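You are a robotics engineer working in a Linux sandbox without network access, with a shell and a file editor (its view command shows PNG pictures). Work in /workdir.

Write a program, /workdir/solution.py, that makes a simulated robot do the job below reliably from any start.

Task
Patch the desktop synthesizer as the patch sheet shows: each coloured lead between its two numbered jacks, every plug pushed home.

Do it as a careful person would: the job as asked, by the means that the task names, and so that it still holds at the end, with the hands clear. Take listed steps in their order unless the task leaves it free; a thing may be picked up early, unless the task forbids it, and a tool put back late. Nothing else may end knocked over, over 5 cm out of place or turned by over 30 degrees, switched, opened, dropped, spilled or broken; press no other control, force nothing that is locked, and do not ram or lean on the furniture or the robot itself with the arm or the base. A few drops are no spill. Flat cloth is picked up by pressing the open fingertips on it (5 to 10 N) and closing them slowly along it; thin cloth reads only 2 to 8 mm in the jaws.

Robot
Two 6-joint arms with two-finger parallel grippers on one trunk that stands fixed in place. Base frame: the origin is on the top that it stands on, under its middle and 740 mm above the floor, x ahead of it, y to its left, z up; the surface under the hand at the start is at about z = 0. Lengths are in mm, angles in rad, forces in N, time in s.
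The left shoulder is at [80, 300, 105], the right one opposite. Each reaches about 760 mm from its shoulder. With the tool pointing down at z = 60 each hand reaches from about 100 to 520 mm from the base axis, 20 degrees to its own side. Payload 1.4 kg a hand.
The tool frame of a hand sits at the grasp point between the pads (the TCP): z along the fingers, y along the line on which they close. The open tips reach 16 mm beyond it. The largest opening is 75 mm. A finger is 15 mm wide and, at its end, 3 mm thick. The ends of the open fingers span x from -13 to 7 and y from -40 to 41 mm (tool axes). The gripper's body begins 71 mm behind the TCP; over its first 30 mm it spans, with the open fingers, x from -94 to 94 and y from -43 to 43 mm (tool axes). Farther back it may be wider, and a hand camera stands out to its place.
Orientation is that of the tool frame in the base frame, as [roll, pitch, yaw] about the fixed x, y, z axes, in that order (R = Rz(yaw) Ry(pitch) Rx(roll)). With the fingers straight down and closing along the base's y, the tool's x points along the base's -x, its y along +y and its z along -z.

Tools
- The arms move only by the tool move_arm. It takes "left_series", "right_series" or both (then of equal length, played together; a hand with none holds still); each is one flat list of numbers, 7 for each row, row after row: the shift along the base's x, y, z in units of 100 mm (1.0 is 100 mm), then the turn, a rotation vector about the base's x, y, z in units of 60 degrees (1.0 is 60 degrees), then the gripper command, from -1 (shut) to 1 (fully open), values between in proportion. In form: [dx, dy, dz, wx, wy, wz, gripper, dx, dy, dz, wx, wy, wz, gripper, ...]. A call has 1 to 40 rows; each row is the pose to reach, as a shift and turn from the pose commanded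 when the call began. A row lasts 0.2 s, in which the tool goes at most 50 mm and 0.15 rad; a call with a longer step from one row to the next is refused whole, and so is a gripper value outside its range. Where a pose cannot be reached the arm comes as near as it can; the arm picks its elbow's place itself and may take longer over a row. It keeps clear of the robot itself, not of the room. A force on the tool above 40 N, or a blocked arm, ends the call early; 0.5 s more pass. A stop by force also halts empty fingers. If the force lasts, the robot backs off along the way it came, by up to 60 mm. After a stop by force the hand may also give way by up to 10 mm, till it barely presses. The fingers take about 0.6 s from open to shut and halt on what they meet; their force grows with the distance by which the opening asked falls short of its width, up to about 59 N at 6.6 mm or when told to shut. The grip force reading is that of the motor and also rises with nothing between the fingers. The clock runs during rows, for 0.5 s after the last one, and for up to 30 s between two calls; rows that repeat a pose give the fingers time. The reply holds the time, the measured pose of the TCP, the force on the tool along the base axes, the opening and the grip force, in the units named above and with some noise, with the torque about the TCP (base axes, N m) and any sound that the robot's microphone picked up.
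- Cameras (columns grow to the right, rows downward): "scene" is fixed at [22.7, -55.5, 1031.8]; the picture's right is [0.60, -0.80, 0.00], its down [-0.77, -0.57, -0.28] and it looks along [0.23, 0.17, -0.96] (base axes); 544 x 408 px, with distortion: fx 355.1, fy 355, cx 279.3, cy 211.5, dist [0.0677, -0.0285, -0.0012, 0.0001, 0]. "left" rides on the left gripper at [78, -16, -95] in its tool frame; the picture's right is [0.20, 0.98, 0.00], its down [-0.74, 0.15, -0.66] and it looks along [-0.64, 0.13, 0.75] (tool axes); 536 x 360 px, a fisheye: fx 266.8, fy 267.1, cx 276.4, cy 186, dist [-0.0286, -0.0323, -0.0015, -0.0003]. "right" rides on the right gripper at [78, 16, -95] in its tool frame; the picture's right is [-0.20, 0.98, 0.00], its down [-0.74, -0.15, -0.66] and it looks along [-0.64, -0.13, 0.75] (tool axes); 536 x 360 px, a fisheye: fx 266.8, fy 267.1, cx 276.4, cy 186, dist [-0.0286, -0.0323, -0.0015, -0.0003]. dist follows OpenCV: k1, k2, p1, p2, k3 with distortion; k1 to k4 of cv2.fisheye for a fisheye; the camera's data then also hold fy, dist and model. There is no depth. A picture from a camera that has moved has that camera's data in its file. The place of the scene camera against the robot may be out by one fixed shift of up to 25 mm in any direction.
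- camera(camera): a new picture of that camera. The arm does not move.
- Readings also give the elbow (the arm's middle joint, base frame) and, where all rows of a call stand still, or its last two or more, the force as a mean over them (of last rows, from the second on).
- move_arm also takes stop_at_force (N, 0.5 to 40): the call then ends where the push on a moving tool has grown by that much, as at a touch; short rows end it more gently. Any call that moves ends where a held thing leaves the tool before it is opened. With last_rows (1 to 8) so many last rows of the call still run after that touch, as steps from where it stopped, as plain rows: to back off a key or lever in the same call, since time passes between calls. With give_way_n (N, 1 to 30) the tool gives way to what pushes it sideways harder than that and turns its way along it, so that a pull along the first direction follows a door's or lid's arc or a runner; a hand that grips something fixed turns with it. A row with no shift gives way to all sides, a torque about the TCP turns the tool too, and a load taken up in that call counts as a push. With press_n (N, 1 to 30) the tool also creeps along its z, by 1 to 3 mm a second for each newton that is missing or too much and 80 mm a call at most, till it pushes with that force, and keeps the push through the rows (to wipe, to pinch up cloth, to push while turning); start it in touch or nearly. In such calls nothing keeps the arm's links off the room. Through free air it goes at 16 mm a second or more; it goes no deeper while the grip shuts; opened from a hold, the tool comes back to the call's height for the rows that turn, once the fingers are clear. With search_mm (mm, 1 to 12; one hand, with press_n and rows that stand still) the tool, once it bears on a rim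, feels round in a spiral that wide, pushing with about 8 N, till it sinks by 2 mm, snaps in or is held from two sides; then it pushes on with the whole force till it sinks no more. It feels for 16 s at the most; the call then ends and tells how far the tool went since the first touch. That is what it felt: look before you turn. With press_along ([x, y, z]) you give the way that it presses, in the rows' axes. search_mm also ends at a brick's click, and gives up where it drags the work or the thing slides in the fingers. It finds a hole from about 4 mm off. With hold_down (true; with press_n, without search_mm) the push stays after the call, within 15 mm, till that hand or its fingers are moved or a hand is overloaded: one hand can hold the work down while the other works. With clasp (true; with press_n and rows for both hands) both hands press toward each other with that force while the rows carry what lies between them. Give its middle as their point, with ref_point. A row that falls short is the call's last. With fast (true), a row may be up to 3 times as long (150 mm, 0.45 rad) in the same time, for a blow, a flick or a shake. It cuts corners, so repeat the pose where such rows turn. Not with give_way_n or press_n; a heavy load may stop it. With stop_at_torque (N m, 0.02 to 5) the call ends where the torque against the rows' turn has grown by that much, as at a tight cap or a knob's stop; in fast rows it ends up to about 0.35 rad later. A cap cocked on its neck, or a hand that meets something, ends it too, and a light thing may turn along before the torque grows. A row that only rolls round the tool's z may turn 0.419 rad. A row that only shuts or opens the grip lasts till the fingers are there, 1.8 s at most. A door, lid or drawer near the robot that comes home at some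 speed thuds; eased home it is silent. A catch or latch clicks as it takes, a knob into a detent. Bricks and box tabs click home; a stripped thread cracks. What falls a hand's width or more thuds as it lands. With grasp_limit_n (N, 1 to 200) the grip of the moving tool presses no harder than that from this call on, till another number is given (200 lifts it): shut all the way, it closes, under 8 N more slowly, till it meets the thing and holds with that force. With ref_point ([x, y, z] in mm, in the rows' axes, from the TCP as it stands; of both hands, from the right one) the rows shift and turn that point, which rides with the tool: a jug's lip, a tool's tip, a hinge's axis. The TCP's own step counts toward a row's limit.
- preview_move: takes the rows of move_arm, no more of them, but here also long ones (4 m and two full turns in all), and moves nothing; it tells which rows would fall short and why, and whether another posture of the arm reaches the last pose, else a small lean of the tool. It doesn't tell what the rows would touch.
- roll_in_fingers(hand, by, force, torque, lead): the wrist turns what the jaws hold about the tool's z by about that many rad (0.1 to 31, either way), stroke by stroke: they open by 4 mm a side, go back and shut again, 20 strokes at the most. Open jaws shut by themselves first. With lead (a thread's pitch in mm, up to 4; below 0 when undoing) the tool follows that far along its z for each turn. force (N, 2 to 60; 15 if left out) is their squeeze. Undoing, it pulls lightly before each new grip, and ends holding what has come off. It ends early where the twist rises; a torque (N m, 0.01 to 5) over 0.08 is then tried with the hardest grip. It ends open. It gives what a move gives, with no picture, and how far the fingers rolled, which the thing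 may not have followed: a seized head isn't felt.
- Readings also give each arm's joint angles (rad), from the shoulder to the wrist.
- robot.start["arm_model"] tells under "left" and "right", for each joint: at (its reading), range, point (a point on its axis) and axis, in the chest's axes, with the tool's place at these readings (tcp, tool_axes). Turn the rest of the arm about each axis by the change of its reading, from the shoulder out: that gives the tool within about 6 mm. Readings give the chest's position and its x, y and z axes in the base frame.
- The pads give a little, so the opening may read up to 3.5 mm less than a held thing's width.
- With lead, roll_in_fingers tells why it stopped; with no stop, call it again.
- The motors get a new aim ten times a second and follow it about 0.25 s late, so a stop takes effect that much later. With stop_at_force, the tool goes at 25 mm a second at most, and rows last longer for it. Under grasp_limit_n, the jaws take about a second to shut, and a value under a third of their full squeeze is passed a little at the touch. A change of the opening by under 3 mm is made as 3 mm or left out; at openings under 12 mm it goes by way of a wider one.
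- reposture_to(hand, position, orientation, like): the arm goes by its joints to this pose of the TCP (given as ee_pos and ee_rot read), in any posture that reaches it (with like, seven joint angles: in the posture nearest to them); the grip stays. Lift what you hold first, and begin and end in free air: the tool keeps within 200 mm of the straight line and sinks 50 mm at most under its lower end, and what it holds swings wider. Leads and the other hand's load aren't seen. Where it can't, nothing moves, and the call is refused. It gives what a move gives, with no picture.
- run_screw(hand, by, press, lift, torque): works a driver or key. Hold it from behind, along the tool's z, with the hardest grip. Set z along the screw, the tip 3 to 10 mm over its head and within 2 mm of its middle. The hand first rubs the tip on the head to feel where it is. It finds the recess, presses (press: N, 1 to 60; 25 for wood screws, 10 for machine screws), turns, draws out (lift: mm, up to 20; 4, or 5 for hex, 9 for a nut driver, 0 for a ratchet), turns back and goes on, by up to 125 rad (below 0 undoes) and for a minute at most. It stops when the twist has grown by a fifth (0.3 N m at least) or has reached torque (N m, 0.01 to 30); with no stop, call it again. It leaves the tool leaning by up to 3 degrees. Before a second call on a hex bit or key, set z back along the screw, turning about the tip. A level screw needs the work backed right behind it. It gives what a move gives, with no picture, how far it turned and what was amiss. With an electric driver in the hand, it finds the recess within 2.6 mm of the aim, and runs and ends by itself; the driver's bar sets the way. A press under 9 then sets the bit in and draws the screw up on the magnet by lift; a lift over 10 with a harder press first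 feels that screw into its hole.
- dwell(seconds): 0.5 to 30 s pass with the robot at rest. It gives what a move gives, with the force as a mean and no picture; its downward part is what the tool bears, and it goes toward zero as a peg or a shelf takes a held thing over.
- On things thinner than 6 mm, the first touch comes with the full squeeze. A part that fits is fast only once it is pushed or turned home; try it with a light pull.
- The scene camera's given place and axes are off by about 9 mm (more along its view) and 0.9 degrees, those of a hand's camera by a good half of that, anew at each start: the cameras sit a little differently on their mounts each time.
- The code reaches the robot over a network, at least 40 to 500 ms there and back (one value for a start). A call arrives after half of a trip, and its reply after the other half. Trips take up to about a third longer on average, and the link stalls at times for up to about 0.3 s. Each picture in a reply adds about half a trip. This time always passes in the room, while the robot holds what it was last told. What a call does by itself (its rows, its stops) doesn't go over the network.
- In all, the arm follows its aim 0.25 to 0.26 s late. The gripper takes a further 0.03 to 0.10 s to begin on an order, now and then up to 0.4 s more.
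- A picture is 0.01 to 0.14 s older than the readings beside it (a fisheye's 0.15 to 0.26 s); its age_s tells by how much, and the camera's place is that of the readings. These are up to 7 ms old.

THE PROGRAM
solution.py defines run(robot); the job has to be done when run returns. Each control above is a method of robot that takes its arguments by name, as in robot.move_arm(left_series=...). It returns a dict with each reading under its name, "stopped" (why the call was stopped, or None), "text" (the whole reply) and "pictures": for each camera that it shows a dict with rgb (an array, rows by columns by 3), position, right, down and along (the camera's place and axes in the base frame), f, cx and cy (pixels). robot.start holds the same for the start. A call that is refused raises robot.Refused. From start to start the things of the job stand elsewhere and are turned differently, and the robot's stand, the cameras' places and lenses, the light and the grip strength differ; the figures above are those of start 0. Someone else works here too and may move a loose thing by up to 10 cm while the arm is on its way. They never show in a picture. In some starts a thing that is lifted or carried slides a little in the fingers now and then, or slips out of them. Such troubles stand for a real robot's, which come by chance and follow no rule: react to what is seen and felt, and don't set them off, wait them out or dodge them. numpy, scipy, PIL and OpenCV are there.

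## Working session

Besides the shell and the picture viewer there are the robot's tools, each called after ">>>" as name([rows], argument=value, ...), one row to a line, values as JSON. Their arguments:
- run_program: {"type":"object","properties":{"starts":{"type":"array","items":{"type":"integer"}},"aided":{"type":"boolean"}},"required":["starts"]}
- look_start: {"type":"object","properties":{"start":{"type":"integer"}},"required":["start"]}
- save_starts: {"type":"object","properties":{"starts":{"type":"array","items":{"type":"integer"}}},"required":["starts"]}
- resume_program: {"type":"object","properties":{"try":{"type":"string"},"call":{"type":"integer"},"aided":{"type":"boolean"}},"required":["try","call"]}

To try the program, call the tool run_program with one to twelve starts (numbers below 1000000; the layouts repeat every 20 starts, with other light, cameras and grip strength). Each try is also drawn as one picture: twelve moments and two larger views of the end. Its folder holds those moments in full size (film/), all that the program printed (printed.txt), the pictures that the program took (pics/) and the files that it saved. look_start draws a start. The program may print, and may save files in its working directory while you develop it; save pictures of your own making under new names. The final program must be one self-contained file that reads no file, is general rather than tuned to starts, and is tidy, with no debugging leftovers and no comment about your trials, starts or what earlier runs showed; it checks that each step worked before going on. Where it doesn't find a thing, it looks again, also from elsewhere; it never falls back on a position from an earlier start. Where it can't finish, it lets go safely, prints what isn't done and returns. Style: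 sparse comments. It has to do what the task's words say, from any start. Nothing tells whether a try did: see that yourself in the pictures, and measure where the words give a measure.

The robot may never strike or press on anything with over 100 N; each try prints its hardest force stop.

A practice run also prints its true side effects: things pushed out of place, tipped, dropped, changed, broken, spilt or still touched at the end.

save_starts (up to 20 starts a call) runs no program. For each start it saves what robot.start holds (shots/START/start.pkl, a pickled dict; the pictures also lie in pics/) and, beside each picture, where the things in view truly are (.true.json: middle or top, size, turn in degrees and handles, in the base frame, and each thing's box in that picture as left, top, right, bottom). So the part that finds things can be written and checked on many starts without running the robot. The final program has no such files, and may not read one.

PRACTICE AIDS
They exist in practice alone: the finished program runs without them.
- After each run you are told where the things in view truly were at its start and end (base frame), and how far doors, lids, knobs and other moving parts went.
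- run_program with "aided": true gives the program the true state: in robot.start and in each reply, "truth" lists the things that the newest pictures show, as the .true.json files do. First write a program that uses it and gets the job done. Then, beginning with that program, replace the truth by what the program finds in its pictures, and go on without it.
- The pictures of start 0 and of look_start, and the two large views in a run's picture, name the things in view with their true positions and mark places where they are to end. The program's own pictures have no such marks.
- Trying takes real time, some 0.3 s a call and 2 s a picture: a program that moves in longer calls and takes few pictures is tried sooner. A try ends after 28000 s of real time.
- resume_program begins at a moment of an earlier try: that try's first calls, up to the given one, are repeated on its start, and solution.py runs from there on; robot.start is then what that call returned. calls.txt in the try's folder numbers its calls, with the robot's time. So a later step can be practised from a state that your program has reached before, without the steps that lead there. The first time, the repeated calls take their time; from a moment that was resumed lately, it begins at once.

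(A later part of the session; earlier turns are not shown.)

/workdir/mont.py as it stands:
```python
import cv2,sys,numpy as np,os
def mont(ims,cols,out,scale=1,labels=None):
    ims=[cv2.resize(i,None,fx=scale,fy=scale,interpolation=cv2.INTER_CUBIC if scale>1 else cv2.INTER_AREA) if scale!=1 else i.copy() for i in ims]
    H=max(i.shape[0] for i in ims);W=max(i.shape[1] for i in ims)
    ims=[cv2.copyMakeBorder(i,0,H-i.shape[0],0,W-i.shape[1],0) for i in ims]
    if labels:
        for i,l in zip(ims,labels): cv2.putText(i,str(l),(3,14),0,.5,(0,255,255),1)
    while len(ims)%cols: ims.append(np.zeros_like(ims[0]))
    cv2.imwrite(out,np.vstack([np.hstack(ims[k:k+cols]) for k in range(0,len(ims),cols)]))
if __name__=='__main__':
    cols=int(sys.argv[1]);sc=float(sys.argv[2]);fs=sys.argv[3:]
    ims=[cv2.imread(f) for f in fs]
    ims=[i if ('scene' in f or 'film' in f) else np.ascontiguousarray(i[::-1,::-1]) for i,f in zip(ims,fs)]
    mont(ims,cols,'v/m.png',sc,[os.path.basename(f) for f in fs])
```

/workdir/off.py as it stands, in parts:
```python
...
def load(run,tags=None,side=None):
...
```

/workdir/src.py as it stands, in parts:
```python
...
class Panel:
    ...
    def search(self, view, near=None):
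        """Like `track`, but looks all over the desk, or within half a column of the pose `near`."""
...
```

>>> run_program(starts=[0,2,3,4,5,8,10,12], aided=true)

```text
start 0: the program ran to its end; ended at 814 s after 523 calls; force stops 0; side effects: none; picture: runs/018_start0/film.png
truly, at the start (base frame, mm): red patch lead middle [424.0, 465.0, 11.0]; red patch plug middle [260.0, 475.0, 15.0], turned 90.0 degrees; red patch plug middle [335.0, 449.0, 15.0], turned 90.0 degrees; yellow patch lead middle [424.0, 407.0, 11.0]; yellow patch plug middle [260.0, 417.0, 15.0], turned 90.0 degrees; yellow patch plug middle [335.0, 391.0, 15.0], turned 90.0 degrees; green patch lead middle [424.0, 349.0, 11.0]; green patch plug middle [260.0, 359.0, 15.0], turned 90.0 degrees; green patch plug middle [335.0, 333.0, 15.0], turned 90.0 degrees; blue patch lead middle [424.0, 291.0, 11.0]; blue patch plug middle [260.0, 301.0, 15.0], turned 90.0 degrees; blue patch plug middle [335.0, 275.0, 15.0], turned 90.0 degrees; orange patch lead middle [424.0, -195.0, 11.0]; orange patch plug middle [260.0, -185.0, 15.0], turned 90.0 degrees; orange patch plug middle [335.0, -211.0, 15.0], turned 90.0 degrees; purple patch lead middle [424.0, -265.0, 11.0]
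truly, at the end (base frame, mm): red patch lead middle [426.0, 453.0, 12.0]; red patch plug middle [285.0, 392.0, 15.0], turned 123.0 degrees; red patch plug middle [335.0, 457.0, 16.0], turned 77.0 degrees; yellow patch lead middle [348.0, 194.0, 106.0]; yellow patch plug middle [293.0, 115.0, 56.0], turned 46.0 degrees; yellow patch plug middle [293.0, 199.0, 56.0], turned 71.0 degrees; green patch lead middle [361.0, 112.0, 102.0]; green patch plug middle [347.0, 31.0, 56.0], turned 42.0 degrees; green patch plug middle [293.0, 157.0, 56.0], turned 71.0 degrees; blue patch lead middle [344.0, 77.0, 90.0]; blue patch plug middle [293.0, 31.0, 56.0], turned 30.0 degrees; blue patch plug middle [293.0, 73.0, 56.0], turned 83.0 degrees; orange patch lead middle [393.0, -29.0, 109.0]; orange patch plug middle [293.0, -11.0, 56.0], turned 44.0 degrees; orange patch plug middle [347.0, -53.0, 56.0], turned 96.0 degrees; purple patch lead middle [364.0, 2.0, 115.0]
[578] SETBACK white 8 the panel is not where it was
[612] SETBACK white 8 the panel is not where it was
[646] SETBACK white 8 the panel is not where it was
[681] SETBACK white 8 the panel is not where it was
[763] SETBACK red 1 the panel is not where it was
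[799] SETBACK red 1 the panel is not where it was
Not done: cap
Not done: the red lead is not home in jack 1
Not done: the red lead is not home in jack 2
Not done: the white lead is not home in jack 8

start 2: the program ran to its end; ended at 748 s after 479 calls; force stops 0; side effects: none; picture: runs/018_start2/film.png
truly, at the start (base frame, mm): red patch lead middle [367.0, 516.0, 11.0]; red patch plug middle [203.0, 524.0, 15.0], turned 91.0 degrees; red patch plug middle [278.0, 499.0, 15.0], turned 91.0 degrees; yellow patch lead middle [368.0, 458.0, 11.0]; yellow patch plug middle [204.0, 466.0, 15.0], turned 91.0 degrees; yellow patch plug middle [279.0, 441.0, 15.0], turned 91.0 degrees; green patch lead middle [369.0, 400.0, 11.0]; green patch plug middle [204.0, 408.0, 15.0], turned 91.0 degrees; green patch plug middle [280.0, 383.0, 15.0], turned 91.0 degrees; blue patch lead middle [369.0, 343.0, 11.0]; blue patch plug middle [205.0, 350.0, 15.0], turned 91.0 degrees; blue patch plug middle [281.0, 325.0, 15.0], turned 91.0 degrees; orange patch lead middle [374.0, -145.0, 11.0]; orange patch plug middle [210.0, -135.0, 15.0], turned 90.0 degrees; orange patch plug middle [285.0, -161.0, 15.0], turned 90.0 degrees; purple patch lead middle [374.0, -215.0, 11.0]
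truly, at the end (base frame, mm): red patch lead middle [367.0, 516.0, 11.0]; red patch plug middle [278.0, 499.0, 15.0], turned 91.0 degrees; yellow patch lead middle [368.0, 458.0, 11.0]; yellow patch plug middle [204.0, 466.0, 15.0], turned 91.0 degrees; yellow patch plug middle [279.0, 441.0, 15.0], turned 91.0 degrees; green patch lead middle [302.0, 272.0, 69.0]; green patch plug middle [189.0, 371.0, 15.0], turned -91.0 degrees; green patch plug middle [243.0, 207.0, 56.0], turned 86.0 degrees; blue patch lead middle [295.0, 132.0, 98.0]; blue patch plug middle [243.0, 81.0, 56.0], turned 30.0 degrees; blue patch plug middle [243.0, 123.0, 56.0], turned 72.0 degrees; orange patch lead middle [341.0, -6.0, 117.0]; orange patch plug middle [243.0, 39.0, 56.0], turned 87.0 degrees; orange patch plug middle [297.0, -3.0, 56.0], turned 97.0 degrees; purple patch lead middle [374.0, -215.0, 11.0]; purple patch plug middle [210.0, -205.0, 15.0], turned 90.0 degrees
[294] SETBACK orange 14 its plug is not where it seemed
[495] SETBACK green 10 the pin did not find the jack's mouth
[596] SETBACK green 5 the panel is not where it was
[636] SETBACK green 5 the panel is not where it was
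[675] SETBACK green 5 the panel is not where it was
[726] SETBACK green 5 the panel is not where it was
Not done: cap
Not done: the red lead is not home in jack 1
Not done: the red lead is not home in jack 2
Not done: the purple lead is not home in jack 3
Not done: the purple lead is not home in jack 15
Not done: the green lead is not home in jack 5
Not done: the white lead is not home in jack 8
Not done: the white lead is not home in jack 16
Not done: the yellow lead is not home in jack 9
Not done: the yellow lead is not home in jack 11

start 3: the program ran to its end; ended at 1141 s after 667 calls; force stops 2, the hardest at 40 N; side effects: none; picture: runs/018_start3/film.png
truly, at the start (base frame, mm): red patch lead middle [374.0, 365.0, 11.0]; red patch plug middle [210.0, 375.0, 15.0], turned 90.0 degrees; red patch plug middle [285.0, 349.0, 15.0], turned 90.0 degrees; yellow patch lead middle [374.0, 307.0, 11.0]; yellow patch plug middle [210.0, 317.0, 15.0], turned 90.0 degrees; yellow patch plug middle [285.0, 291.0, 15.0], turned 90.0 degrees; green patch lead middle [374.0, 249.0, 11.0]; green patch plug middle [210.0, 259.0, 15.0], turned 90.0 degrees; green patch plug middle [285.0, 233.0, 15.0], turned 90.0 degrees; blue patch lead middle [374.0, 191.0, 11.0]; blue patch plug middle [210.0, 201.0, 15.0], turned 90.0 degrees; blue patch plug middle [285.0, 175.0, 15.0], turned 90.0 degrees; orange patch lead middle [374.0, -295.0, 11.0]; orange patch plug middle [210.0, -285.0, 15.0], turned 90.0 degrees; orange patch plug middle [285.0, -311.0, 15.0], turned 90.0 degrees; purple patch lead middle [374.0, -365.0, 11.0]
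truly, at the end (base frame, mm): red patch lead middle [374.0, 365.0, 11.0]; red patch plug middle [285.0, 349.0, 15.0], turned 90.0 degrees; yellow patch lead middle [296.0, 91.0, 124.0]; yellow patch plug middle [243.0, 15.0, 56.0], turned 29.0 degrees; yellow patch plug middle [243.0, 99.0, 56.0], turned 64.0 degrees; green patch lead middle [305.0, 27.0, 84.0]; green patch plug middle [237.0, -42.0, 57.0], turned 48.0 degrees; green patch plug middle [243.0, 57.0, 56.0], turned 64.0 degrees; blue patch lead middle [300.0, -29.0, 78.0]; blue patch plug middle [243.0, -69.0, 56.0], turned 24.0 degrees; blue patch plug middle [243.0, -27.0, 56.0], turned 84.0 degrees; orange patch lead middle [339.0, -137.0, 112.0]; orange patch plug middle [243.0, -111.0, 56.0], turned 132.0 degrees; orange patch plug middle [297.0, -153.0, 56.0], turned 91.0 degrees; purple patch lead middle [321.0, -103.0, 111.0]; purple patch plug middle [297.0, 15.0, 56.0], turned 2.0 degrees
[458] SETBACK orange 14 the grasp missed
[650] SETBACK green 5 the grasp missed
[679] SETBACK green 5 the grasp missed
[709] SETBACK green 5 the grasp missed
[858] SETBACK purple 3 the pin did not find the jack's mouth
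Not done: cap
Not done: the red lead is not home in jack 1
Not done: the red lead is not home in jack 2
Not done: the green lead is not home in jack 5
Not done: the white lead is not home in jack 8
Not done: the white lead is not home in jack 16

start 4: the program ran to its end; ended at 1104 s after 652 calls; force stops 1, the hardest at 40 N; side effects: none; picture: runs/018_start4/film.png
truly, at the start (base frame, mm): red patch lead middle [424.0, 515.0, 11.0]; red patch plug middle [260.0, 525.0, 15.0], turned 90.0 degrees; red patch plug middle [335.0, 499.0, 15.0], turned 90.0 degrees; yellow patch lead middle [424.0, 457.0, 11.0]; yellow patch plug middle [260.0, 467.0, 15.0], turned 90.0 degrees; yellow patch plug middle [335.0, 441.0, 15.0], turned 90.0 degrees; green patch lead middle [424.0, 399.0, 11.0]; green patch plug middle [260.0, 409.0, 15.0], turned 90.0 degrees; green patch plug middle [335.0, 383.0, 15.0], turned 90.0 degrees; blue patch lead middle [424.0, 341.0, 11.0]; blue patch plug middle [260.0, 351.0, 15.0], turned 90.0 degrees; blue patch plug middle [335.0, 325.0, 15.0], turned 90.0 degrees; orange patch lead middle [424.0, -145.0, 11.0]; orange patch plug middle [260.0, -135.0, 15.0], turned 90.0 degrees; orange patch plug middle [335.0, -161.0, 15.0], turned 90.0 degrees; purple patch lead middle [424.0, -215.0, 11.0]
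truly, at the end (base frame, mm): red patch lead middle [424.0, 515.0, 11.0]; red patch plug middle [335.0, 499.0, 15.0], turned 90.0 degrees; yellow patch lead middle [424.0, 457.0, 11.0]; yellow patch plug middle [260.0, 467.0, 15.0], turned 90.0 degrees; yellow patch plug middle [335.0, 441.0, 15.0], turned 89.0 degrees; green patch lead middle [367.0, 298.0, 62.0]; green patch plug middle [280.0, 408.0, 15.0], turned -82.0 degrees; green patch plug middle [293.0, 207.0, 56.0], turned 69.0 degrees; blue patch lead middle [349.0, 132.0, 98.0]; blue patch plug middle [293.0, 81.0, 56.0], turned 84.0 degrees; blue patch plug middle [293.0, 123.0, 56.0], turned 74.0 degrees; orange patch lead middle [394.0, 14.0, 113.0]; orange patch plug middle [293.0, 39.0, 56.0], turned 67.0 degrees; orange patch plug middle [347.0, -3.0, 56.0], turned 96.0 degrees; purple patch lead middle [362.0, 49.0, 115.0]; purple patch plug middle [347.0, 165.0, 56.0], turned 49.0 degrees
[633] SETBACK green 5 the panel is not where it was
[768] SETBACK green 5 the plug sits badly in the fingers
[882] SETBACK green 5 the pin did not find the jack's mouth
[966] SETBACK green 5 the panel is not where it was
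Not done: cap
Not done: the red lead is not home in jack 1
Not done: the red lead is not home in jack 2
Not done: the green lead is not home in jack 5
Not done: the white lead is not home in jack 8
Not done: the white lead is not home in jack 16
Not done: the yellow lead is not home in jack 9
Not done: the yellow lead is not home in jack 11

start 5: the program ran to its end; ended at 661 s after 441 calls; force stops 0; side effects: none; picture: runs/018_start5/film.png
truly, at the start (base frame, mm): red patch lead middle [424.0, 415.0, 11.0]; red patch plug middle [260.0, 425.0, 15.0], turned 90.0 degrees; red patch plug middle [335.0, 399.0, 15.0], turned 90.0 degrees; yellow patch lead middle [424.0, 357.0, 11.0]; yellow patch plug middle [260.0, 367.0, 15.0], turned 90.0 degrees; yellow patch plug middle [335.0, 341.0, 15.0], turned 90.0 degrees; green patch lead middle [424.0, 299.0, 11.0]; green patch plug middle [260.0, 309.0, 15.0], turned 90.0 degrees; green patch plug middle [335.0, 283.0, 15.0], turned 90.0 degrees; blue patch lead middle [424.0, 241.0, 11.0]; blue patch plug middle [260.0, 251.0, 15.0], turned 90.0 degrees; blue patch plug middle [335.0, 225.0, 15.0], turned 90.0 degrees; orange patch lead middle [424.0, -245.0, 11.0]; orange patch plug middle [260.0, -235.0, 15.0], turned 90.0 degrees; orange patch plug middle [335.0, -261.0, 15.0], turned 90.0 degrees; purple patch lead middle [424.0, -315.0, 11.0]
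truly, at the end (base frame, mm): red patch lead middle [424.0, 415.0, 11.0]; red patch plug middle [260.0, 425.0, 15.0], turned 90.0 degrees; red patch plug middle [335.0, 399.0, 15.0], turned 90.0 degrees; yellow patch lead middle [424.0, 357.0, 11.0]; yellow patch plug middle [260.0, 367.0, 15.0], turned 90.0 degrees; yellow patch plug middle [335.0, 341.0, 15.0], turned 90.0 degrees; green patch lead middle [318.0, 208.0, 58.0]; green patch plug middle [258.0, 287.0, 15.0], turned -69.0 degrees; green patch plug middle [293.0, 107.0, 56.0], turned 65.0 degrees; blue patch lead middle [345.0, 27.0, 97.0]; blue patch plug middle [293.0, -19.0, 56.0], turned 27.0 degrees; blue patch plug middle [293.0, 23.0, 56.0], turned 64.0 degrees; orange patch lead middle [340.0, -154.0, 81.0]; orange patch plug middle [293.0, -62.0, 56.0], turned 35.0 degrees; orange patch plug middle [347.0, -104.0, 56.0], turned 104.0 degrees; purple patch lead middle [317.0, -182.0, 56.0]
[359] SETBACK green 5 the panel is not where it was
[406] SETBACK green 5 the panel is not where it was
[451] SETBACK green 5 the panel is not where it was
[498] SETBACK green 5 the panel is not where it was
[633] SETBACK purple 3 the pin did not find the jack's mouth
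[656] SETBACK purple 3 its plug lies out of reach
Not done: cap
Not done: the red lead is not home in jack 1
Not done: the red lead is not home in jack 2
Not done: the purple lead is not home in jack 3
Not done: the green lead is not home in jack 5
Not done: the white lead is not home in jack 8
Not done: the white lead is not home in jack 16
Not done: the yellow lead is not home in jack 9
Not done: the yellow lead is not home in jack 11

start 8: the program ran to its end; ended at 1109 s after 729 calls; force stops 1, the hardest at 40 N; side effects: none; picture: runs/018_start8/film.png
truly, at the start (base frame, mm): red patch lead middle [374.0, 415.0, 11.0]; red patch plug middle [210.0, 425.0, 15.0], turned 90.0 degrees; red patch plug middle [285.0, 399.0, 15.0], turned 90.0 degrees; yellow patch lead middle [374.0, 357.0, 11.0]; yellow patch plug middle [210.0, 367.0, 15.0], turned 90.0 degrees; yellow patch plug middle [285.0, 341.0, 15.0], turned 90.0 degrees; green patch lead middle [374.0, 299.0, 11.0]; green patch plug middle [210.0, 309.0, 15.0], turned 90.0 degrees; green patch plug middle [285.0, 283.0, 15.0], turned 90.0 degrees; blue patch lead middle [374.0, 241.0, 11.0]; blue patch plug middle [210.0, 251.0, 15.0], turned 90.0 degrees; blue patch plug middle [285.0, 225.0, 15.0], turned 90.0 degrees; orange patch lead middle [374.0, -245.0, 11.0]; orange patch plug middle [210.0, -235.0, 15.0], turned 90.0 degrees; orange patch plug middle [285.0, -261.0, 15.0], turned 90.0 degrees; purple patch lead middle [374.0, -315.0, 11.0]
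truly, at the end (base frame, mm): red patch lead middle [374.0, 415.0, 11.0]; red patch plug middle [210.0, 425.0, 15.0], turned 90.0 degrees; red patch plug middle [285.0, 399.0, 15.0], turned 90.0 degrees; yellow patch lead middle [374.0, 356.0, 11.0]; yellow patch plug middle [210.0, 367.0, 15.0], turned 90.0 degrees; yellow patch plug middle [286.0, 344.0, 15.0], turned 86.0 degrees; green patch lead middle [300.0, 206.0, 67.0]; green patch plug middle [341.0, 227.0, 15.0], turned 106.0 degrees; green patch plug middle [245.0, 122.0, 56.0], turned 64.0 degrees; blue patch lead middle [295.0, 72.0, 92.0]; blue patch plug middle [241.0, -4.0, 56.0], turned 47.0 degrees; blue patch plug middle [242.0, 38.0, 56.0], turned 86.0 degrees; orange patch lead middle [311.0, -40.0, 110.0]; orange patch plug middle [240.0, -46.0, 56.0], turned 33.0 degrees; orange patch plug middle [292.0, -90.0, 56.0], turned 95.0 degrees; purple patch lead middle [315.0, 9.0, 100.0]
[573] SETBACK green 5 the panel is not where it was
[616] SETBACK green 5 the plug sits badly in the fingers
[711] SETBACK green 5 the pin did not find the jack's mouth
[850] SETBACK green 5 the pin did not find the jack's mouth
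[1038] SETBACK purple 3 the pin did not find the jack's mouth
Not done: cap
Not done: the red lead is not home in jack 1
Not done: the red lead is not home in jack 2
Not done: the purple lead is not home in jack 3
Not done: the green lead is not home in jack 5
Not done: the white lead is not home in jack 8
Not done: the white lead is not home in jack 16
Not done: the yellow lead is not home in jack 9
Not done: the yellow lead is not home in jack 11

start 10: the program ran to its end; ended at 673 s after 461 calls; force stops 0; side effects: none; picture: runs/018_start10/film.png
truly, at the start (base frame, mm): red patch lead middle [374.0, 315.0, 11.0]; red patch plug middle [210.0, 325.0, 15.0], turned 90.0 degrees; red patch plug middle [285.0, 299.0, 15.0], turned 90.0 degrees; yellow patch lead middle [374.0, 257.0, 11.0]; yellow patch plug middle [210.0, 267.0, 15.0], turned 90.0 degrees; yellow patch plug middle [285.0, 241.0, 15.0], turned 90.0 degrees; green patch lead middle [374.0, 199.0, 11.0]; green patch plug middle [210.0, 209.0, 15.0], turned 90.0 degrees; green patch plug middle [285.0, 183.0, 15.0], turned 90.0 degrees; blue patch lead middle [374.0, 141.0, 11.0]; blue patch plug middle [210.0, 151.0, 15.0], turned 90.0 degrees; blue patch plug middle [285.0, 125.0, 15.0], turned 90.0 degrees; orange patch lead middle [374.0, -345.0, 11.0]; orange patch plug middle [210.0, -335.0, 15.0], turned 90.0 degrees; orange patch plug middle [285.0, -361.0, 15.0], turned 90.0 degrees; purple patch lead middle [374.0, -415.0, 11.0]
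truly, at the end (base frame, mm): red patch lead middle [374.0, 315.0, 11.0]; red patch plug middle [210.0, 325.0, 15.0], turned 90.0 degrees; red patch plug middle [285.0, 299.0, 15.0], turned 90.0 degrees; yellow patch lead middle [297.0, 43.0, 122.0]; yellow patch plug middle [243.0, -35.0, 56.0], turned 47.0 degrees; yellow patch plug middle [243.0, 49.0, 56.0], turned 64.0 degrees; green patch lead middle [224.0, 109.0, 64.0]; green patch plug middle [262.0, 191.0, 15.0], turned -137.0 degrees; green patch plug middle [243.0, 7.0, 56.0], turned 81.0 degrees; blue patch lead middle [299.0, -76.0, 97.0]; blue patch plug middle [243.0, -119.0, 56.0], turned 20.0 degrees; blue patch plug middle [243.0, -77.0, 56.0], turned 65.0 degrees; orange patch lead middle [341.0, -177.0, 103.0]; orange patch plug middle [243.0, -161.0, 56.0], turned 16.0 degrees; orange patch plug middle [297.0, -203.0, 56.0], turned 88.0 degrees; purple patch lead middle [314.0, -150.0, 108.0]
[352] SETBACK green 5 the panel is not where it was
[372] SETBACK green 5 its plug lies out of reach
[378] SETBACK green 5 its plug lies out of reach
[384] SETBACK green 5 its plug lies out of reach
[617] SETBACK white 8 the panel is not where it was
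[658] SETBACK white 8 the panel is not where it was
Not done: cap
Not done: the red lead is not home in jack 1
Not done: the red lead is not home in jack 2
Not done: the green lead is not home in jack 5
Not done: the white lead is not home in jack 8
Not done: the white lead is not home in jack 16

start 12: the program ran to its end; ended at 1000 s after 565 calls; force stops 0; side effects: none; picture: runs/018_start12/film.png
truly, at the start (base frame, mm): red patch lead middle [424.0, 365.0, 11.0]; red patch plug middle [260.0, 375.0, 15.0], turned 90.0 degrees; red patch plug middle [335.0, 349.0, 15.0], turned 90.0 degrees; yellow patch lead middle [424.0, 307.0, 11.0]; yellow patch plug middle [260.0, 317.0, 15.0], turned 90.0 degrees; yellow patch plug middle [335.0, 291.0, 15.0], turned 90.0 degrees; green patch lead middle [424.0, 249.0, 11.0]; green patch plug middle [260.0, 259.0, 15.0], turned 90.0 degrees; green patch plug middle [335.0, 233.0, 15.0], turned 90.0 degrees; blue patch lead middle [424.0, 191.0, 11.0]; blue patch plug middle [260.0, 201.0, 15.0], turned 90.0 degrees; blue patch plug middle [335.0, 175.0, 15.0], turned 90.0 degrees; orange patch lead middle [424.0, -295.0, 11.0]; orange patch plug middle [260.0, -285.0, 15.0], turned 90.0 degrees; orange patch plug middle [335.0, -311.0, 15.0], turned 90.0 degrees; purple patch lead middle [424.0, -365.0, 11.0]
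truly, at the end (base frame, mm): red patch lead middle [432.0, 348.0, 11.0]; red patch plug middle [306.0, 284.0, 15.0], turned 133.0 degrees; red patch plug middle [331.0, 353.0, 15.0], turned 77.0 degrees; yellow patch lead middle [348.0, 91.0, 121.0]; yellow patch plug middle [293.0, 15.0, 56.0], turned 29.0 degrees; yellow patch plug middle [293.0, 99.0, 56.0], turned 64.0 degrees; green patch lead middle [368.0, 29.0, 106.0]; green patch plug middle [347.0, -69.0, 56.0], turned 37.0 degrees; green patch plug middle [293.0, 57.0, 56.0], turned 64.0 degrees; blue patch lead middle [351.0, -27.0, 89.0]; blue patch plug middle [293.0, -69.0, 56.0], turned 27.0 degrees; blue patch plug middle [293.0, -27.0, 56.0], turned 64.0 degrees; orange patch lead middle [392.0, -133.0, 110.0]; orange patch plug middle [293.0, -111.0, 56.0], turned 35.0 degrees; orange patch plug middle [347.0, -153.0, 56.0], turned 108.0 degrees; purple patch lead middle [366.0, -106.0, 111.0]
[634] SETBACK purple 3 its plug was not found
[770] SETBACK white 8 the panel is not where it was
[810] SETBACK white 8 the panel is not where it was
[850] SETBACK white 8 the panel is not where it was
[891] SETBACK white 8 the panel is not where it was
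[984] SETBACK red 1 the panel is not where it was
Not done: cap
Not done: the red lead is not home in jack 1
Not done: the red lead is not home in jack 2
Not done: the purple lead is not home in jack 3
Not done: the white lead is not home in jack 8
```

```bash
cd /workdir; cat > s3.py <<'E'
# one line per attempt
import re,glob,sys
nums=lambda s:[float(x) for x in s.split()]
sel=sys.argv[2:]
for rd in sorted(glob.glob(f'/workdir/runs/{sys.argv[1]}'),key=lambda r:int(r.split('start')[1])):
    cur='';pic=0
    for l in open(rd+'/log.txt'):
        if m:=re.search(r'pic (\d+)',l): pic=int(m[1])
        if m:=re.search(r'PICK \S+ \d+ \[(.*?)\] (\S+) (\S+)',l): cur='#%d P(%.0f,%.0f,%.0f|%s,%s)'%(pic,*nums(m[1]),m[2],m[3])
        if m:=re.search(r'grasp \[(.*)\]',l): g=' g%.0f/%.0f/%.0f'%tuple(nums(m[1]))
        if m:=re.search(r'shut \[(.*?)\] (\S+)',l): cur+=g+' d%.0f w%.1f'%(nums(m[1])[2],float(m[2]))
        if m:=re.search(r'stance \[(.*)\]',l): cur+=' y%.0f'%nums(m[1])[0]
        if m:=re.search(r'moved\? (\S+)',l): cur+=' M'
        if m:=re.search(r'held slant (\S+).*trust (\S+)',l):
            if float(m[2])<0.8: cur+=f' s{float(m[1]):.0f}@{m[2][1:]}'
        if m:=re.search(r'landed \S+ \d+ \[(.*?)\].*\] (\S+)',l): cur+=' L(%.0f,%.0f,%.0f)%.1f'%(*nums(m[1]),float(m[2]))
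        if m:=re.search(r'arc \[(.*?)\] depth (\S+) stand \[(.*?)\]',l): cur+=' a(%.0f,%.0f|%.0f|%.1f)'%(*nums(m[1])[:2],float(m[2]),nums(m[3])[0])
        if m:=re.search(r'push (\d+) \[(.*?)\]',l): p=f' F{m[1]}z{nums(m[2])[2]:.0f}'; cur=re.sub(r' F\d+z-?\d+$','',cur)+p
        if m:=re.search(r'(stuck|proud) (\d\S+) (\S+)',l): cur+=f' {m[1]}{m[2]},{float(m[3]):.0f}'
        if 'stopped' in l and ' mv ' in l: cur+=' STOP('+('left' if 'left the' in l else 'force' if 'force on' in l else 'block')+')'
        if ' IN ' in l or 'SETBACK' in l:
            w=l.split(); ok=' IN ' in l and w[-1]=='True'; clean=ok and cur.count('L(')==1 and 'stuck' not in cur and 'STOP' not in cur
            if not sel or w[3] in sel or ('bad' in sel and not clean) or ('fail' in sel and not ok): print(rd.split('start')[1],w[2][:3],w[3],cur,'' if ok else '!! '+' '.join(w[4:])[:22])
            cur=''
E
python s3.py '018_start0'; python s3.py '018_*' bad | grep -v "^0 "
```

```text
0 blu 12 #17 P(27,224,-39|0,1) g73/12/0 d1 w12.6 y-16 L(0,-0,-1)0.8 a(5,-2|7|0.9) a(-3,0|11|1.0) F13z15 
0 blu 13 #26 P(-60,240,-25|-42,8) g70/4/1 d-4 w12.6 y-16 L(-2,0,1)0.4 a(8,-3|7|1.0) a(1,-0|12|1.0) F13z14 
0 ora 7 #36 P(28,-265,-40|-1,1) g69/0/0 d-1 w12.6 y16 L(3,-0,-2)0.8 a(-2,-0|12|1.0) F18z13 
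0 ora 14 #44 P(-49,-221,-37|20,7) g81/-12/0 d-3 w12.6 y16 L(0,-0,-1)0.2 a(13,4|7|0.8) a(3,1|9|1.0) F18z18 
0 gre 10 #54 P(26,283,-39|0,5) g69/0/0 d-1 w12.6 y-8 L(0,0,-2)0.6 a(-1,0|10|1.0) F18z16 
0 gre 5 #62 P(-62,297,-38|-57,4) g69/8/0 d7 w12.2 y-24 L(-2,0,-0)0.8 a(-4,1|8|1.0) a(-3,1|16|1.0) F13z23 
0 pur 15 #72 P(18,-334,-24|0,-3) g69/0/0 d-3 w12.6 y16 L(2,-0,-2)0.3 a(-2,-0|9|1.0) F28z9 
0 pur 3 #80 P(-54,-269,-32|50,3) g69/-8/0 d0 w12.6 y16 L(1,-3,6)6.5 L(-0,0,-2)1.4 a(10,3|5|1.0) a(-7,-2|9|1.0) F18z15 
0 yel 9 #92 P(27,342,-39|-1,0) g69/0/0 d-0 w12.6 y-8 L(2,1,-2)0.5 a(-2,1|10|1.0) F13z15 
0 yel 11 #100 P(-64,342,-34|-55,-3) g65/0/0 d-1 w12.6 M s64@.78 y-16 L(-1,0,-1)0.7 a(10,-3|5|0.7) a(4,-1|6|1.0) a(-7,2|17|1.0) F13z16 
0 whi 8 #111 P(32,-411,-42|2,3) g69/0/0 d-4 w12.6 y8 !! the panel is not where
0 whi 8 #117 P(23,-416,-37|13,24) g60/0/0 d-4 w12.6 y8 !! the panel is not where
0 whi 8 #123 P(20,-423,-38|-1,9) g58/0/0 d-4 w12.6 y8 !! the panel is not where
0 whi 8 #129 P(8,-424,-37|10,26) g62/0/0 d-4 w12.6 y8 !! the panel is not where
0 whi 16 #135 P(-3,-429,-36|9,23) g61/0/0 d-4 w12.6 y16 M s63@.78 L(3,-0,-3)0.8 a(12,4|5|0.7) a(-3,-1|11|1.0) F18z15 
0 red 1 #145 P(25,402,-37|0,-1) g69/0/0 d1 w12.6 M s68@.78 y8 !! the panel is not where
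0 red 1 #151 P(22,405,-37|-12,3) g65/0/0 d4 w12.6 y8 !! the panel is not where
2 ora 14 #41 P(-46,-220,-42|11,38) g61/-4/0 d-5 w12.8 y16 L(-21,-20,-16)33.0 L(-0,1,-1)1.2 a(-11,-12|16|0.2) F28z5 stuck0.56,0 y8 proud0.40,23 y8 proud0.28,22 !! False
2 ora 14 #55 P(-83,-112,-34|41,7) !! its plug is not where 
2 ora 14 #63 P(-88,-121,-22|4,5) g101/16/3 d-4 w12.5 y16 L(3,1,12)12.9 L(2,-0,-1)0.5 a(12,4|7|0.9) a(2,1|10|1.0) F28z28 stuck0.95,20 y8 proud1.00,14 F13z17 
2 gre 10 #78 P(20,283,-39|0,-8) g69/0/0 d3 w12.5 M y-8 L(-1,0,-0)0.6 a(-13,6|10|0.3) F28z4 stuck0.02,19 M y-8 L(-33,12,-15)37.6 L(-0,0,-3)2.1 L(-1,-1,-1)1.8 L(-1,-2,-1)2.1 L(3,-0,1)3.3 !! the pin did not find t
2 gre 5 #109 P(-71,271,-38|-47,25) g62/0/0 d-3 w12.8 y-24 L(-2,2,-2)3.0 !! the panel is not where
2 gre 5 #119 P(-70,277,-34|-19,8) g65/0/0 d-7 w12.5 y-24 !! the panel is not where
2 gre 5 #126 P(-67,276,-32|-4,17) g60/0/0 d-4 w12.8 y-24 !! the panel is not where
2 gre 5 #133 P(-70,271,-38|-3,5) g65/0/0 d-2 w12.8 y-24 !! the panel is not where
3 ora 14 #43 P(-49,-221,-35|13,23) g66/-8/1 d-5 w12.6 M s62@.74 y16 L(0,-1,-2)1.8 L(0,0,-3)1.4 a(-12,-7|11|0.3) F28z6 stuck0.45,0 M y16 L(0,-2,-5)4.3 L(-0,0,-2)1.3 a(-11,-8|12|0.3) F28z5 stuck0.46,9 y16 L(2,1,4)5.2 L(1,0,-1)0.3 a(-5,-5|8|0.6) a(0,-1|13|0.8) F28z4 stuck0.61,7 y0 proud0.00,10 !! False
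3 ora 14 #76 P(-56,-71,7|-24,33) g50/-8/4 d-2 w0.0 !! the grasp missed
3 gre 5 #96 P(-60,299,-36|-49,2) g69/4/0 d2 w12.6 y-24 L(-2,1,-0)0.8 a(9,-4|3|1.0) a(6,-3|3|1.0) a(-24,16|16|0.1) stuck0.07,0 y-24 proud0.04,11 !! False
3 gre 5 #111 P(-2,-5,5|-12,13) g76/16/8 d5 w2.9 !! the grasp missed
3 gre 5 #117 P(-24,-5,4|-22,4) g93/-4/10 d39 w0.0 !! the grasp missed
3 gre 5 #123 P(-20,-7,-1|-26,30) STOP(force) g61/12/10 d11 w0.0 !! the grasp missed
3 pur 3 #135 P(-52,-271,-32|49,6) g69/-4/0 d0 w12.6 y16 L(0,-0,6)5.9 L(-1,-0,-2)1.9 L(-1,-0,-3)2.4 L(-9,-1,2)3.7 L(2,-2,7)7.5 !! the pin did not find t
3 pur 3 #150 P(-8,-281,-39|-113,10) g65/0/0 d1 w12.6 M s64@.79 y16 L(0,0,-1)0.3 a(16,5|6|0.7) a(5,2|6|0.9) a(2,1|6|0.9) a(-2,-0|10|0.7) F28z24 stuck0.80,22 y8 proud0.97,27 F28z31 y8 proud1.00,25 F28z33 !! False
3 pur 3  y8 proud1.00,14 y8 proud1.00,16 !! False
3 pur 3  y8 proud1.00,24 F23z33 STOP(force) 
4 blu 13 #24 P(-51,242,-36|-37,38) g60/0/0 d-5 w12.6 M s58@.72 y-16 L(-20,7,-15)25.8 L(-1,-1,-0)0.8 a(9,-2|3|0.9) a(5,-1|3|1.0) a(-7,4|13|1.0) F28z7 stuck0.50,10 y0 proud0.00,0 !! False
4 ora 14 #60 P(-49,-223,-36|18,7) g64/0/0 d-5 w12.6 y16 L(-0,-2,-10)7.1 L(-1,0,-0)0.4 a(15,3|7|0.9) a(-9,-7|12|0.3) F13z26 STOP(force) stuck0.68,11 y8 proud0.39,22 y8 proud0.50,22 !! False
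4 ora 14  y8 proud0.00,0 !! False
4 ora 14 #77 P(-81,-110,-36|23,33) g85/32/6 d-3 w12.9 y16 L(-1,0,-0)0.2 a(14,4|9|0.9) F28z32 stuck0.91,27 y8 proud1.00,31 y8 proud1.00,27 F28z35 !! False
4 ora 14  y8 proud1.00,14 F23z11 
4 gre 5 #101 P(-60,297,-37|-52,0) g69/4/0 d5 w12.3 y-24 !! the panel is not where
4 gre 5 #109 P(2,263,-37|107,0) g65/0/0 d-0 w12.9 y-24 L(-8,4,3)2.8 L(-5,4,3)1.9 L(-5,5,3)3.9 L(-5,2,3)1.0 a(-9,8|14|0.4) F28z5 stuck0.39,0 M !! the plug sits badly in
4 gre 5 #125 P(-27,307,-39|59,6) g65/0/0 d-0 w12.6 y-24 L(-9,4,4)3.5 L(-8,5,2)4.4 L(-8,4,2)4.3 L(-8,2,2)3.3 L(-7,3,3)3.0 !! the pin did not find t
4 gre 5 #140 P(-31,308,-37|10,-1) g65/-4/0 d1 w12.9 y-24 L(-9,4,3)3.7 L(-7,5,2)4.3 L(-7,5,2)4.0 !! the panel is not where
5 blu 13 #26 P(-60,239,-29|-40,6) g71/0/0 d-5 w12.7 y-16 L(2,-0,6)6.4 L(1,-0,-2)0.9 a(0,-1|11|1.0) F18z12 
5 ora 14 #45 P(-48,-222,-38|17,7) g82/-8/1 d-5 w12.7 M s83@.77 y16 L(0,0,-1)0.1 a(8,3|9|1.0) F28z29 stuck1.00,20 y8 proud1.00,22 F18z22 
5 gre 5 #66 P(-61,295,-38|-59,30) g62/0/0 d-5 w12.7 y-24 !! the panel is not where
5 gre 5 #74 P(-64,302,-34|-19,5) g65/0/0 d-4 w12.8 y-24 !! the panel is not where
5 gre 5 #82 P(-58,309,-39|12,-3) g65/0/0 d-1 w12.7 y-24 !! the panel is not where
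5 gre 5 #90 P(-51,290,-39|7,-4) g65/0/0 d-0 w12.7 y-24 !! the panel is not where
5 pur 3 #107 P(-51,-265,-33|48,3) g73/-4/0 d-6 w12.8 y16 L(4,-2,6)8.5 L(2,0,-3)1.5 L(1,0,-4)2.4 L(4,-5,6)8.9 L(3,-0,3)4.4 !! the pin did not find t
5 pur 3 #122 P(-30,-235,-28|-138,-5) !! its plug lies out of r
8 blu 13 #28 P(-55,243,-29|-32,8) g68/8/0 d-0 w12.6 y-16 L(-3,2,4)2.0 L(-2,0,0)0.6 a(-2,-1|12|1.0) F18z12 
8 ora 7 #39 P(26,-265,-38|-1,1) g65/0/0 d-1 w12.6 y16 L(1,-2,1)2.6 L(2,-0,-2)0.6 a(-2,-0|12|1.0) F18z14 
8 ora 14 #49 P(-47,-220,-36|13,32) g67/-4/1 d-4 w12.6 y16 L(-6,-6,-9)12.5 L(-0,2,-1)1.5 L(-0,1,-1)1.4 a(3,1|9|1.0) F28z28 stuck0.94,21 y8 proud1.00,21 F23z18 
8 gre 5 #73 P(-62,298,-34|-52,0) g69/4/0 d1 w12.6 y-24 L(-2,3,3)2.6 L(-3,2,3)1.4 a(-10,8|16|0.3) F28z3 stuck0.46,0 M y-32 L(-25,22,-18)37.4 L(-6,7,-6)10.9 L(-7,7,2)6.5 L(-5,3,3)1.8 a(-7,9|19|0.4) F28z2 stuck0.31,0 y-80 M s55@.57 !! the panel is not where
8 gre 5 #101 P(-36,301,-39|135,3) g65/0/0 d1 w12.6 y-32 M !! the plug sits badly in
8 gre 5 #106 P(36,295,-36|102,9) g65/0/0 d6 w12.9 M y-32 M L(1,-2,8)7.0 L(-2,-1,2)1.8 L(2,2,1)3.5 L(-0,2,2)2.4 L(1,3,0)3.3 !! the pin did not find t
8 gre 5 #121 P(52,268,-37|96,-2) g65/0/0 d-0 w12.9 y-32 L(2,-1,-2)0.4 a(10,-7|6|0.9) a(5,-3|7|0.6) STOP(force) a(0,1|1|0.6) a(-6,3|10|0.6) F28z1 stuck0.07,0 M s-7@.60 y-32 M s-8@.42 M s-8@.02 L(-12,7,-12)18.3 M s-22@.43 L(-8,4,-15)16.7 M s-7@.63 L(-10,6,-17)19.6 M s-8@.67 L(-13,4,-11)16.8 M s-21@.78 L(-5,3,-16)14.6 !! the pin did not find t
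8 pur 15 #148 P(-36,-324,-41|1,15) g61/0/0 d4 w12.9 y16 L(-2,-3,-5)5.6 L(1,1,-2)0.5 a(2,1|7|0.9) a(0,0|11|1.0) F28z29 stuck0.96,20 y0 proud1.00,13 F18z13 
8 pur 3 #162 P(28,-335,-35|69,1) g65/0/0 d-3 w12.6 M s65@.69 y16 M y16 M L(-10,-14,-4)17.6 M L(-11,-8,-10)15.9 M L(-1,0,4)1.8 M L(3,3,24)18.7 L(0,6,1)6.3 !! the pin did not find t
8 pur 3 #178 P(34,-336,-40|13,2) g65/0/0 d-1 w12.9 y16 M s64@.74 M s64@.54 L(3,0,-2)0.6 a(15,5|8|0.4) F28z23 stuck0.50,29 y8 proud0.10,11 !! False
10 blu 12 #16 P(29,223,-41|0,2) g73/8/1 d-2 w12.9 y-16 L(0,0,-1)0.6 a(8,-2|7|0.8) a(4,-1|8|1.0) F28z26 stuck1.00,22 y-16 proud1.00,21 F18z21 
10 blu 13 #28 P(-55,242,-32|-35,5) g81/8/1 d-7 w12.5 y-24 M L(1,-1,5)5.7 L(1,-0,-2)1.1 a(2,-1|13|1.0) F18z13 
10 gre 5 #64 P(-60,298,-37|-53,0) g69/0/0 d5 w12.1 y-24 !! the panel is not where
10 gre 5 #72 P(-14,297,-38|126,4) !! its plug lies out of r
10 gre 5 #74 P(-13,296,-38|125,3) !! its plug lies out of r
10 gre 5 #76 P(-22,295,-23|141,23) !! its plug lies out of r
10 pur 3 #87 P(-51,-274,-41|62,35) g60/0/0 d0 w12.5 M s57@.72 y16 M y16 L(3,1,-2)0.4 a(14,5|6|0.8) a(7,2|6|1.0) a(-9,-3|8|0.9) a(-16,-6|11|1.0) F28z18 stuck0.98,19 y8 proud1.00,12 F18z13 
10 whi 8 #123 P(29,-409,-40|3,1) g69/4/0 d1 w12.9 y8 !! the panel is not where
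10 whi 8 #129 P(24,-415,-40|5,8) g65/4/0 d-2 w12.5 y8 M s28@.69 y8 M y0 !! the panel is not where
12 blu 13 #25 P(-55,244,-30|-33,6) g77/8/1 d-0 w12.8 y-16 L(1,-1,8)7.9 L(-0,0,-2)1.7 L(-1,1,-4)3.2 L(-9,1,4)0.9 a(-1,-0|12|1.0) F18z14 
12 ora 14 #48 P(-50,-222,-34|14,25) g73/-8/0 d-4 w12.8 y8 L(-0,-0,-3)2.1 L(0,0,-1)0.3 a(4,1|10|1.0) F23z11 
12 gre 5 #67 P(-59,300,-33|-48,0) g69/0/0 d-2 w12.8 y-24 L(-2,0,3)1.7 L(-0,-0,-1)0.6 a(10,-5|7|0.9) a(5,-2|8|0.8) a(-7,4|12|0.4) F18z9 
12 pur 3 #88 P(-49,-272,-38|50,4) g69/-8/0 d1 w12.6 y16 L(2,-0,7)7.4 L(1,0,-2)0.9 a(9,3|2|1.0) a(6,2|3|0.9) STOP(left) a(-24,-12|15|0.0) stuck0.00,0 y8 proud0.01,15 !! False
12 pur 3  !! its plug was not found
12 whi 8 #129 P(31,-411,-42|0,4) g69/4/0 d-1 w12.8 y8 !! the panel is not where
12 whi 8 #136 P(25,-418,-41|7,27) g58/0/0 d-2 w12.8 y8 !! the panel is not where
12 whi 8 #142 P(20,-418,-38|14,27) g59/0/0 d-5 w12.6 y8 !! the panel is not where
12 whi 8 #148 P(5,-428,-40|-3,12) g69/0/0 d-3 w12.8 y8 !! the panel is not where
12 red 1 #163 P(27,402,-37|-2,0) g73/0/0 d-2 w12.6 y-24 !! the panel is not where
```

```bash
cd /workdir; cat > pk.py <<'E'
# pk.py RUN cols scale [crop=..] [nomark] start:idx,idx,a-b ...
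import sys,subprocess,pickle,glob,numpy as np,cv2
from mont import mont
run=sys.argv[1]; cols=int(sys.argv[2]); sc=float(sys.argv[3]); sel=sys.argv[4:]
crop=[list(map(int,a[5:].split(','))) for a in sel if a.startswith('crop=')]; nomark='nomark' in sel
ims=[];lab=[]
for a in [a for a in sel if ':' in a]:
    st,idx=a.split(':'); rd=f'runs/{run}_start{st}'; M={}
    try:
        f=open(rd+'/marks.pkl','rb')
        while True:
            n,p,c=pickle.load(f); M.setdefault(n,[]).append((p,c))
    except Exception: pass
    for i in [j for t in idx.split(',') for j in (range(int(t.split('-')[0]),int(t.split('-')[1])+1) if '-' in t else [int(t)])]:
        d=pickle.load(open(f'{rd}/d/{i:03d}.pkl','rb')); im=np.ascontiguousarray(d['pic']['rgb'][:,:,::-1]); H,W=im.shape[:2]; hand=d['side']!='scene'
        if hand: im=np.ascontiguousarray(im[::-1,::-1])
        x0,y0,x1,y1=crop[0] if crop and hand else (0,0,W,H) if hand else (120,60,460,330)
        k=sc if hand or not crop else sc*(crop[0][3]-crop[0][1])/270
        im=cv2.resize(im[y0:y1,x0:x1],None,fx=k,fy=k,interpolation=cv2.INTER_CUBIC if k>1 else cv2.INTER_AREA)
        for p,c in ([] if nomark else M.get(i,[])):
            if len(p)>30 and 'all' not in sel: continue
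            for u,v in p:
                if np.isfinite(u+v) and abs(u)+abs(v)<5000: cv2.circle(im,(int(((W-1-u-x0+.5)*sc-.5)*16),int(((H-1-v-y0+.5)*sc-.5)*16)),24,c[::-1],-1,cv2.LINE_AA,4)
        ims.append(im);lab.append(f"{st}:{i} {d['tag']}")
mont(ims,cols,'v/m.png',1,lab)
E
python pk.py 018 3 1 0:114,148 5:69,77 10:67,126 12:132,166 4:104; grep -A3 "pic 114 " runs/018_start0/log.txt | cut -c1-200; grep -A3 "pic 69 " runs/018_start5/log.txt | cut -c1-200
```

```text
[577.9]    pic 114 r show
[577.9] SETBACK white 8 the panel is not where it was
[577.9]    pic 115 s setback
[577.9]    truth [('red', [260.0, 475.0, 15.0], 90), ('red', [335.0, 449.0, 15.0], 90), ('yel', [293.0, 115.0, 56.0], 0), ('yel', [293.0, 199.0, 56.0], 0), ('gre', [347.0, 31.0, 56.0], 0), ('gre', [29
[345.9]    pic 69 l show
[345.9]    track 7 7 [-2.4  1.8  3. ] [-0.3  1.1 -0. ] 0.08 agree 3
[345.9]    held slant 65.75 side 1.87 reach 21.14 grip [ 3.5 -0.5  1.1] trust 1.00
[348.7]    mv l [351.8 -31.9 102.1] lag [-0.3  0.5  0.5 -0.7 -0.1 -0.5] F [ 0.2 -0.8  2.3] w 12.70
```

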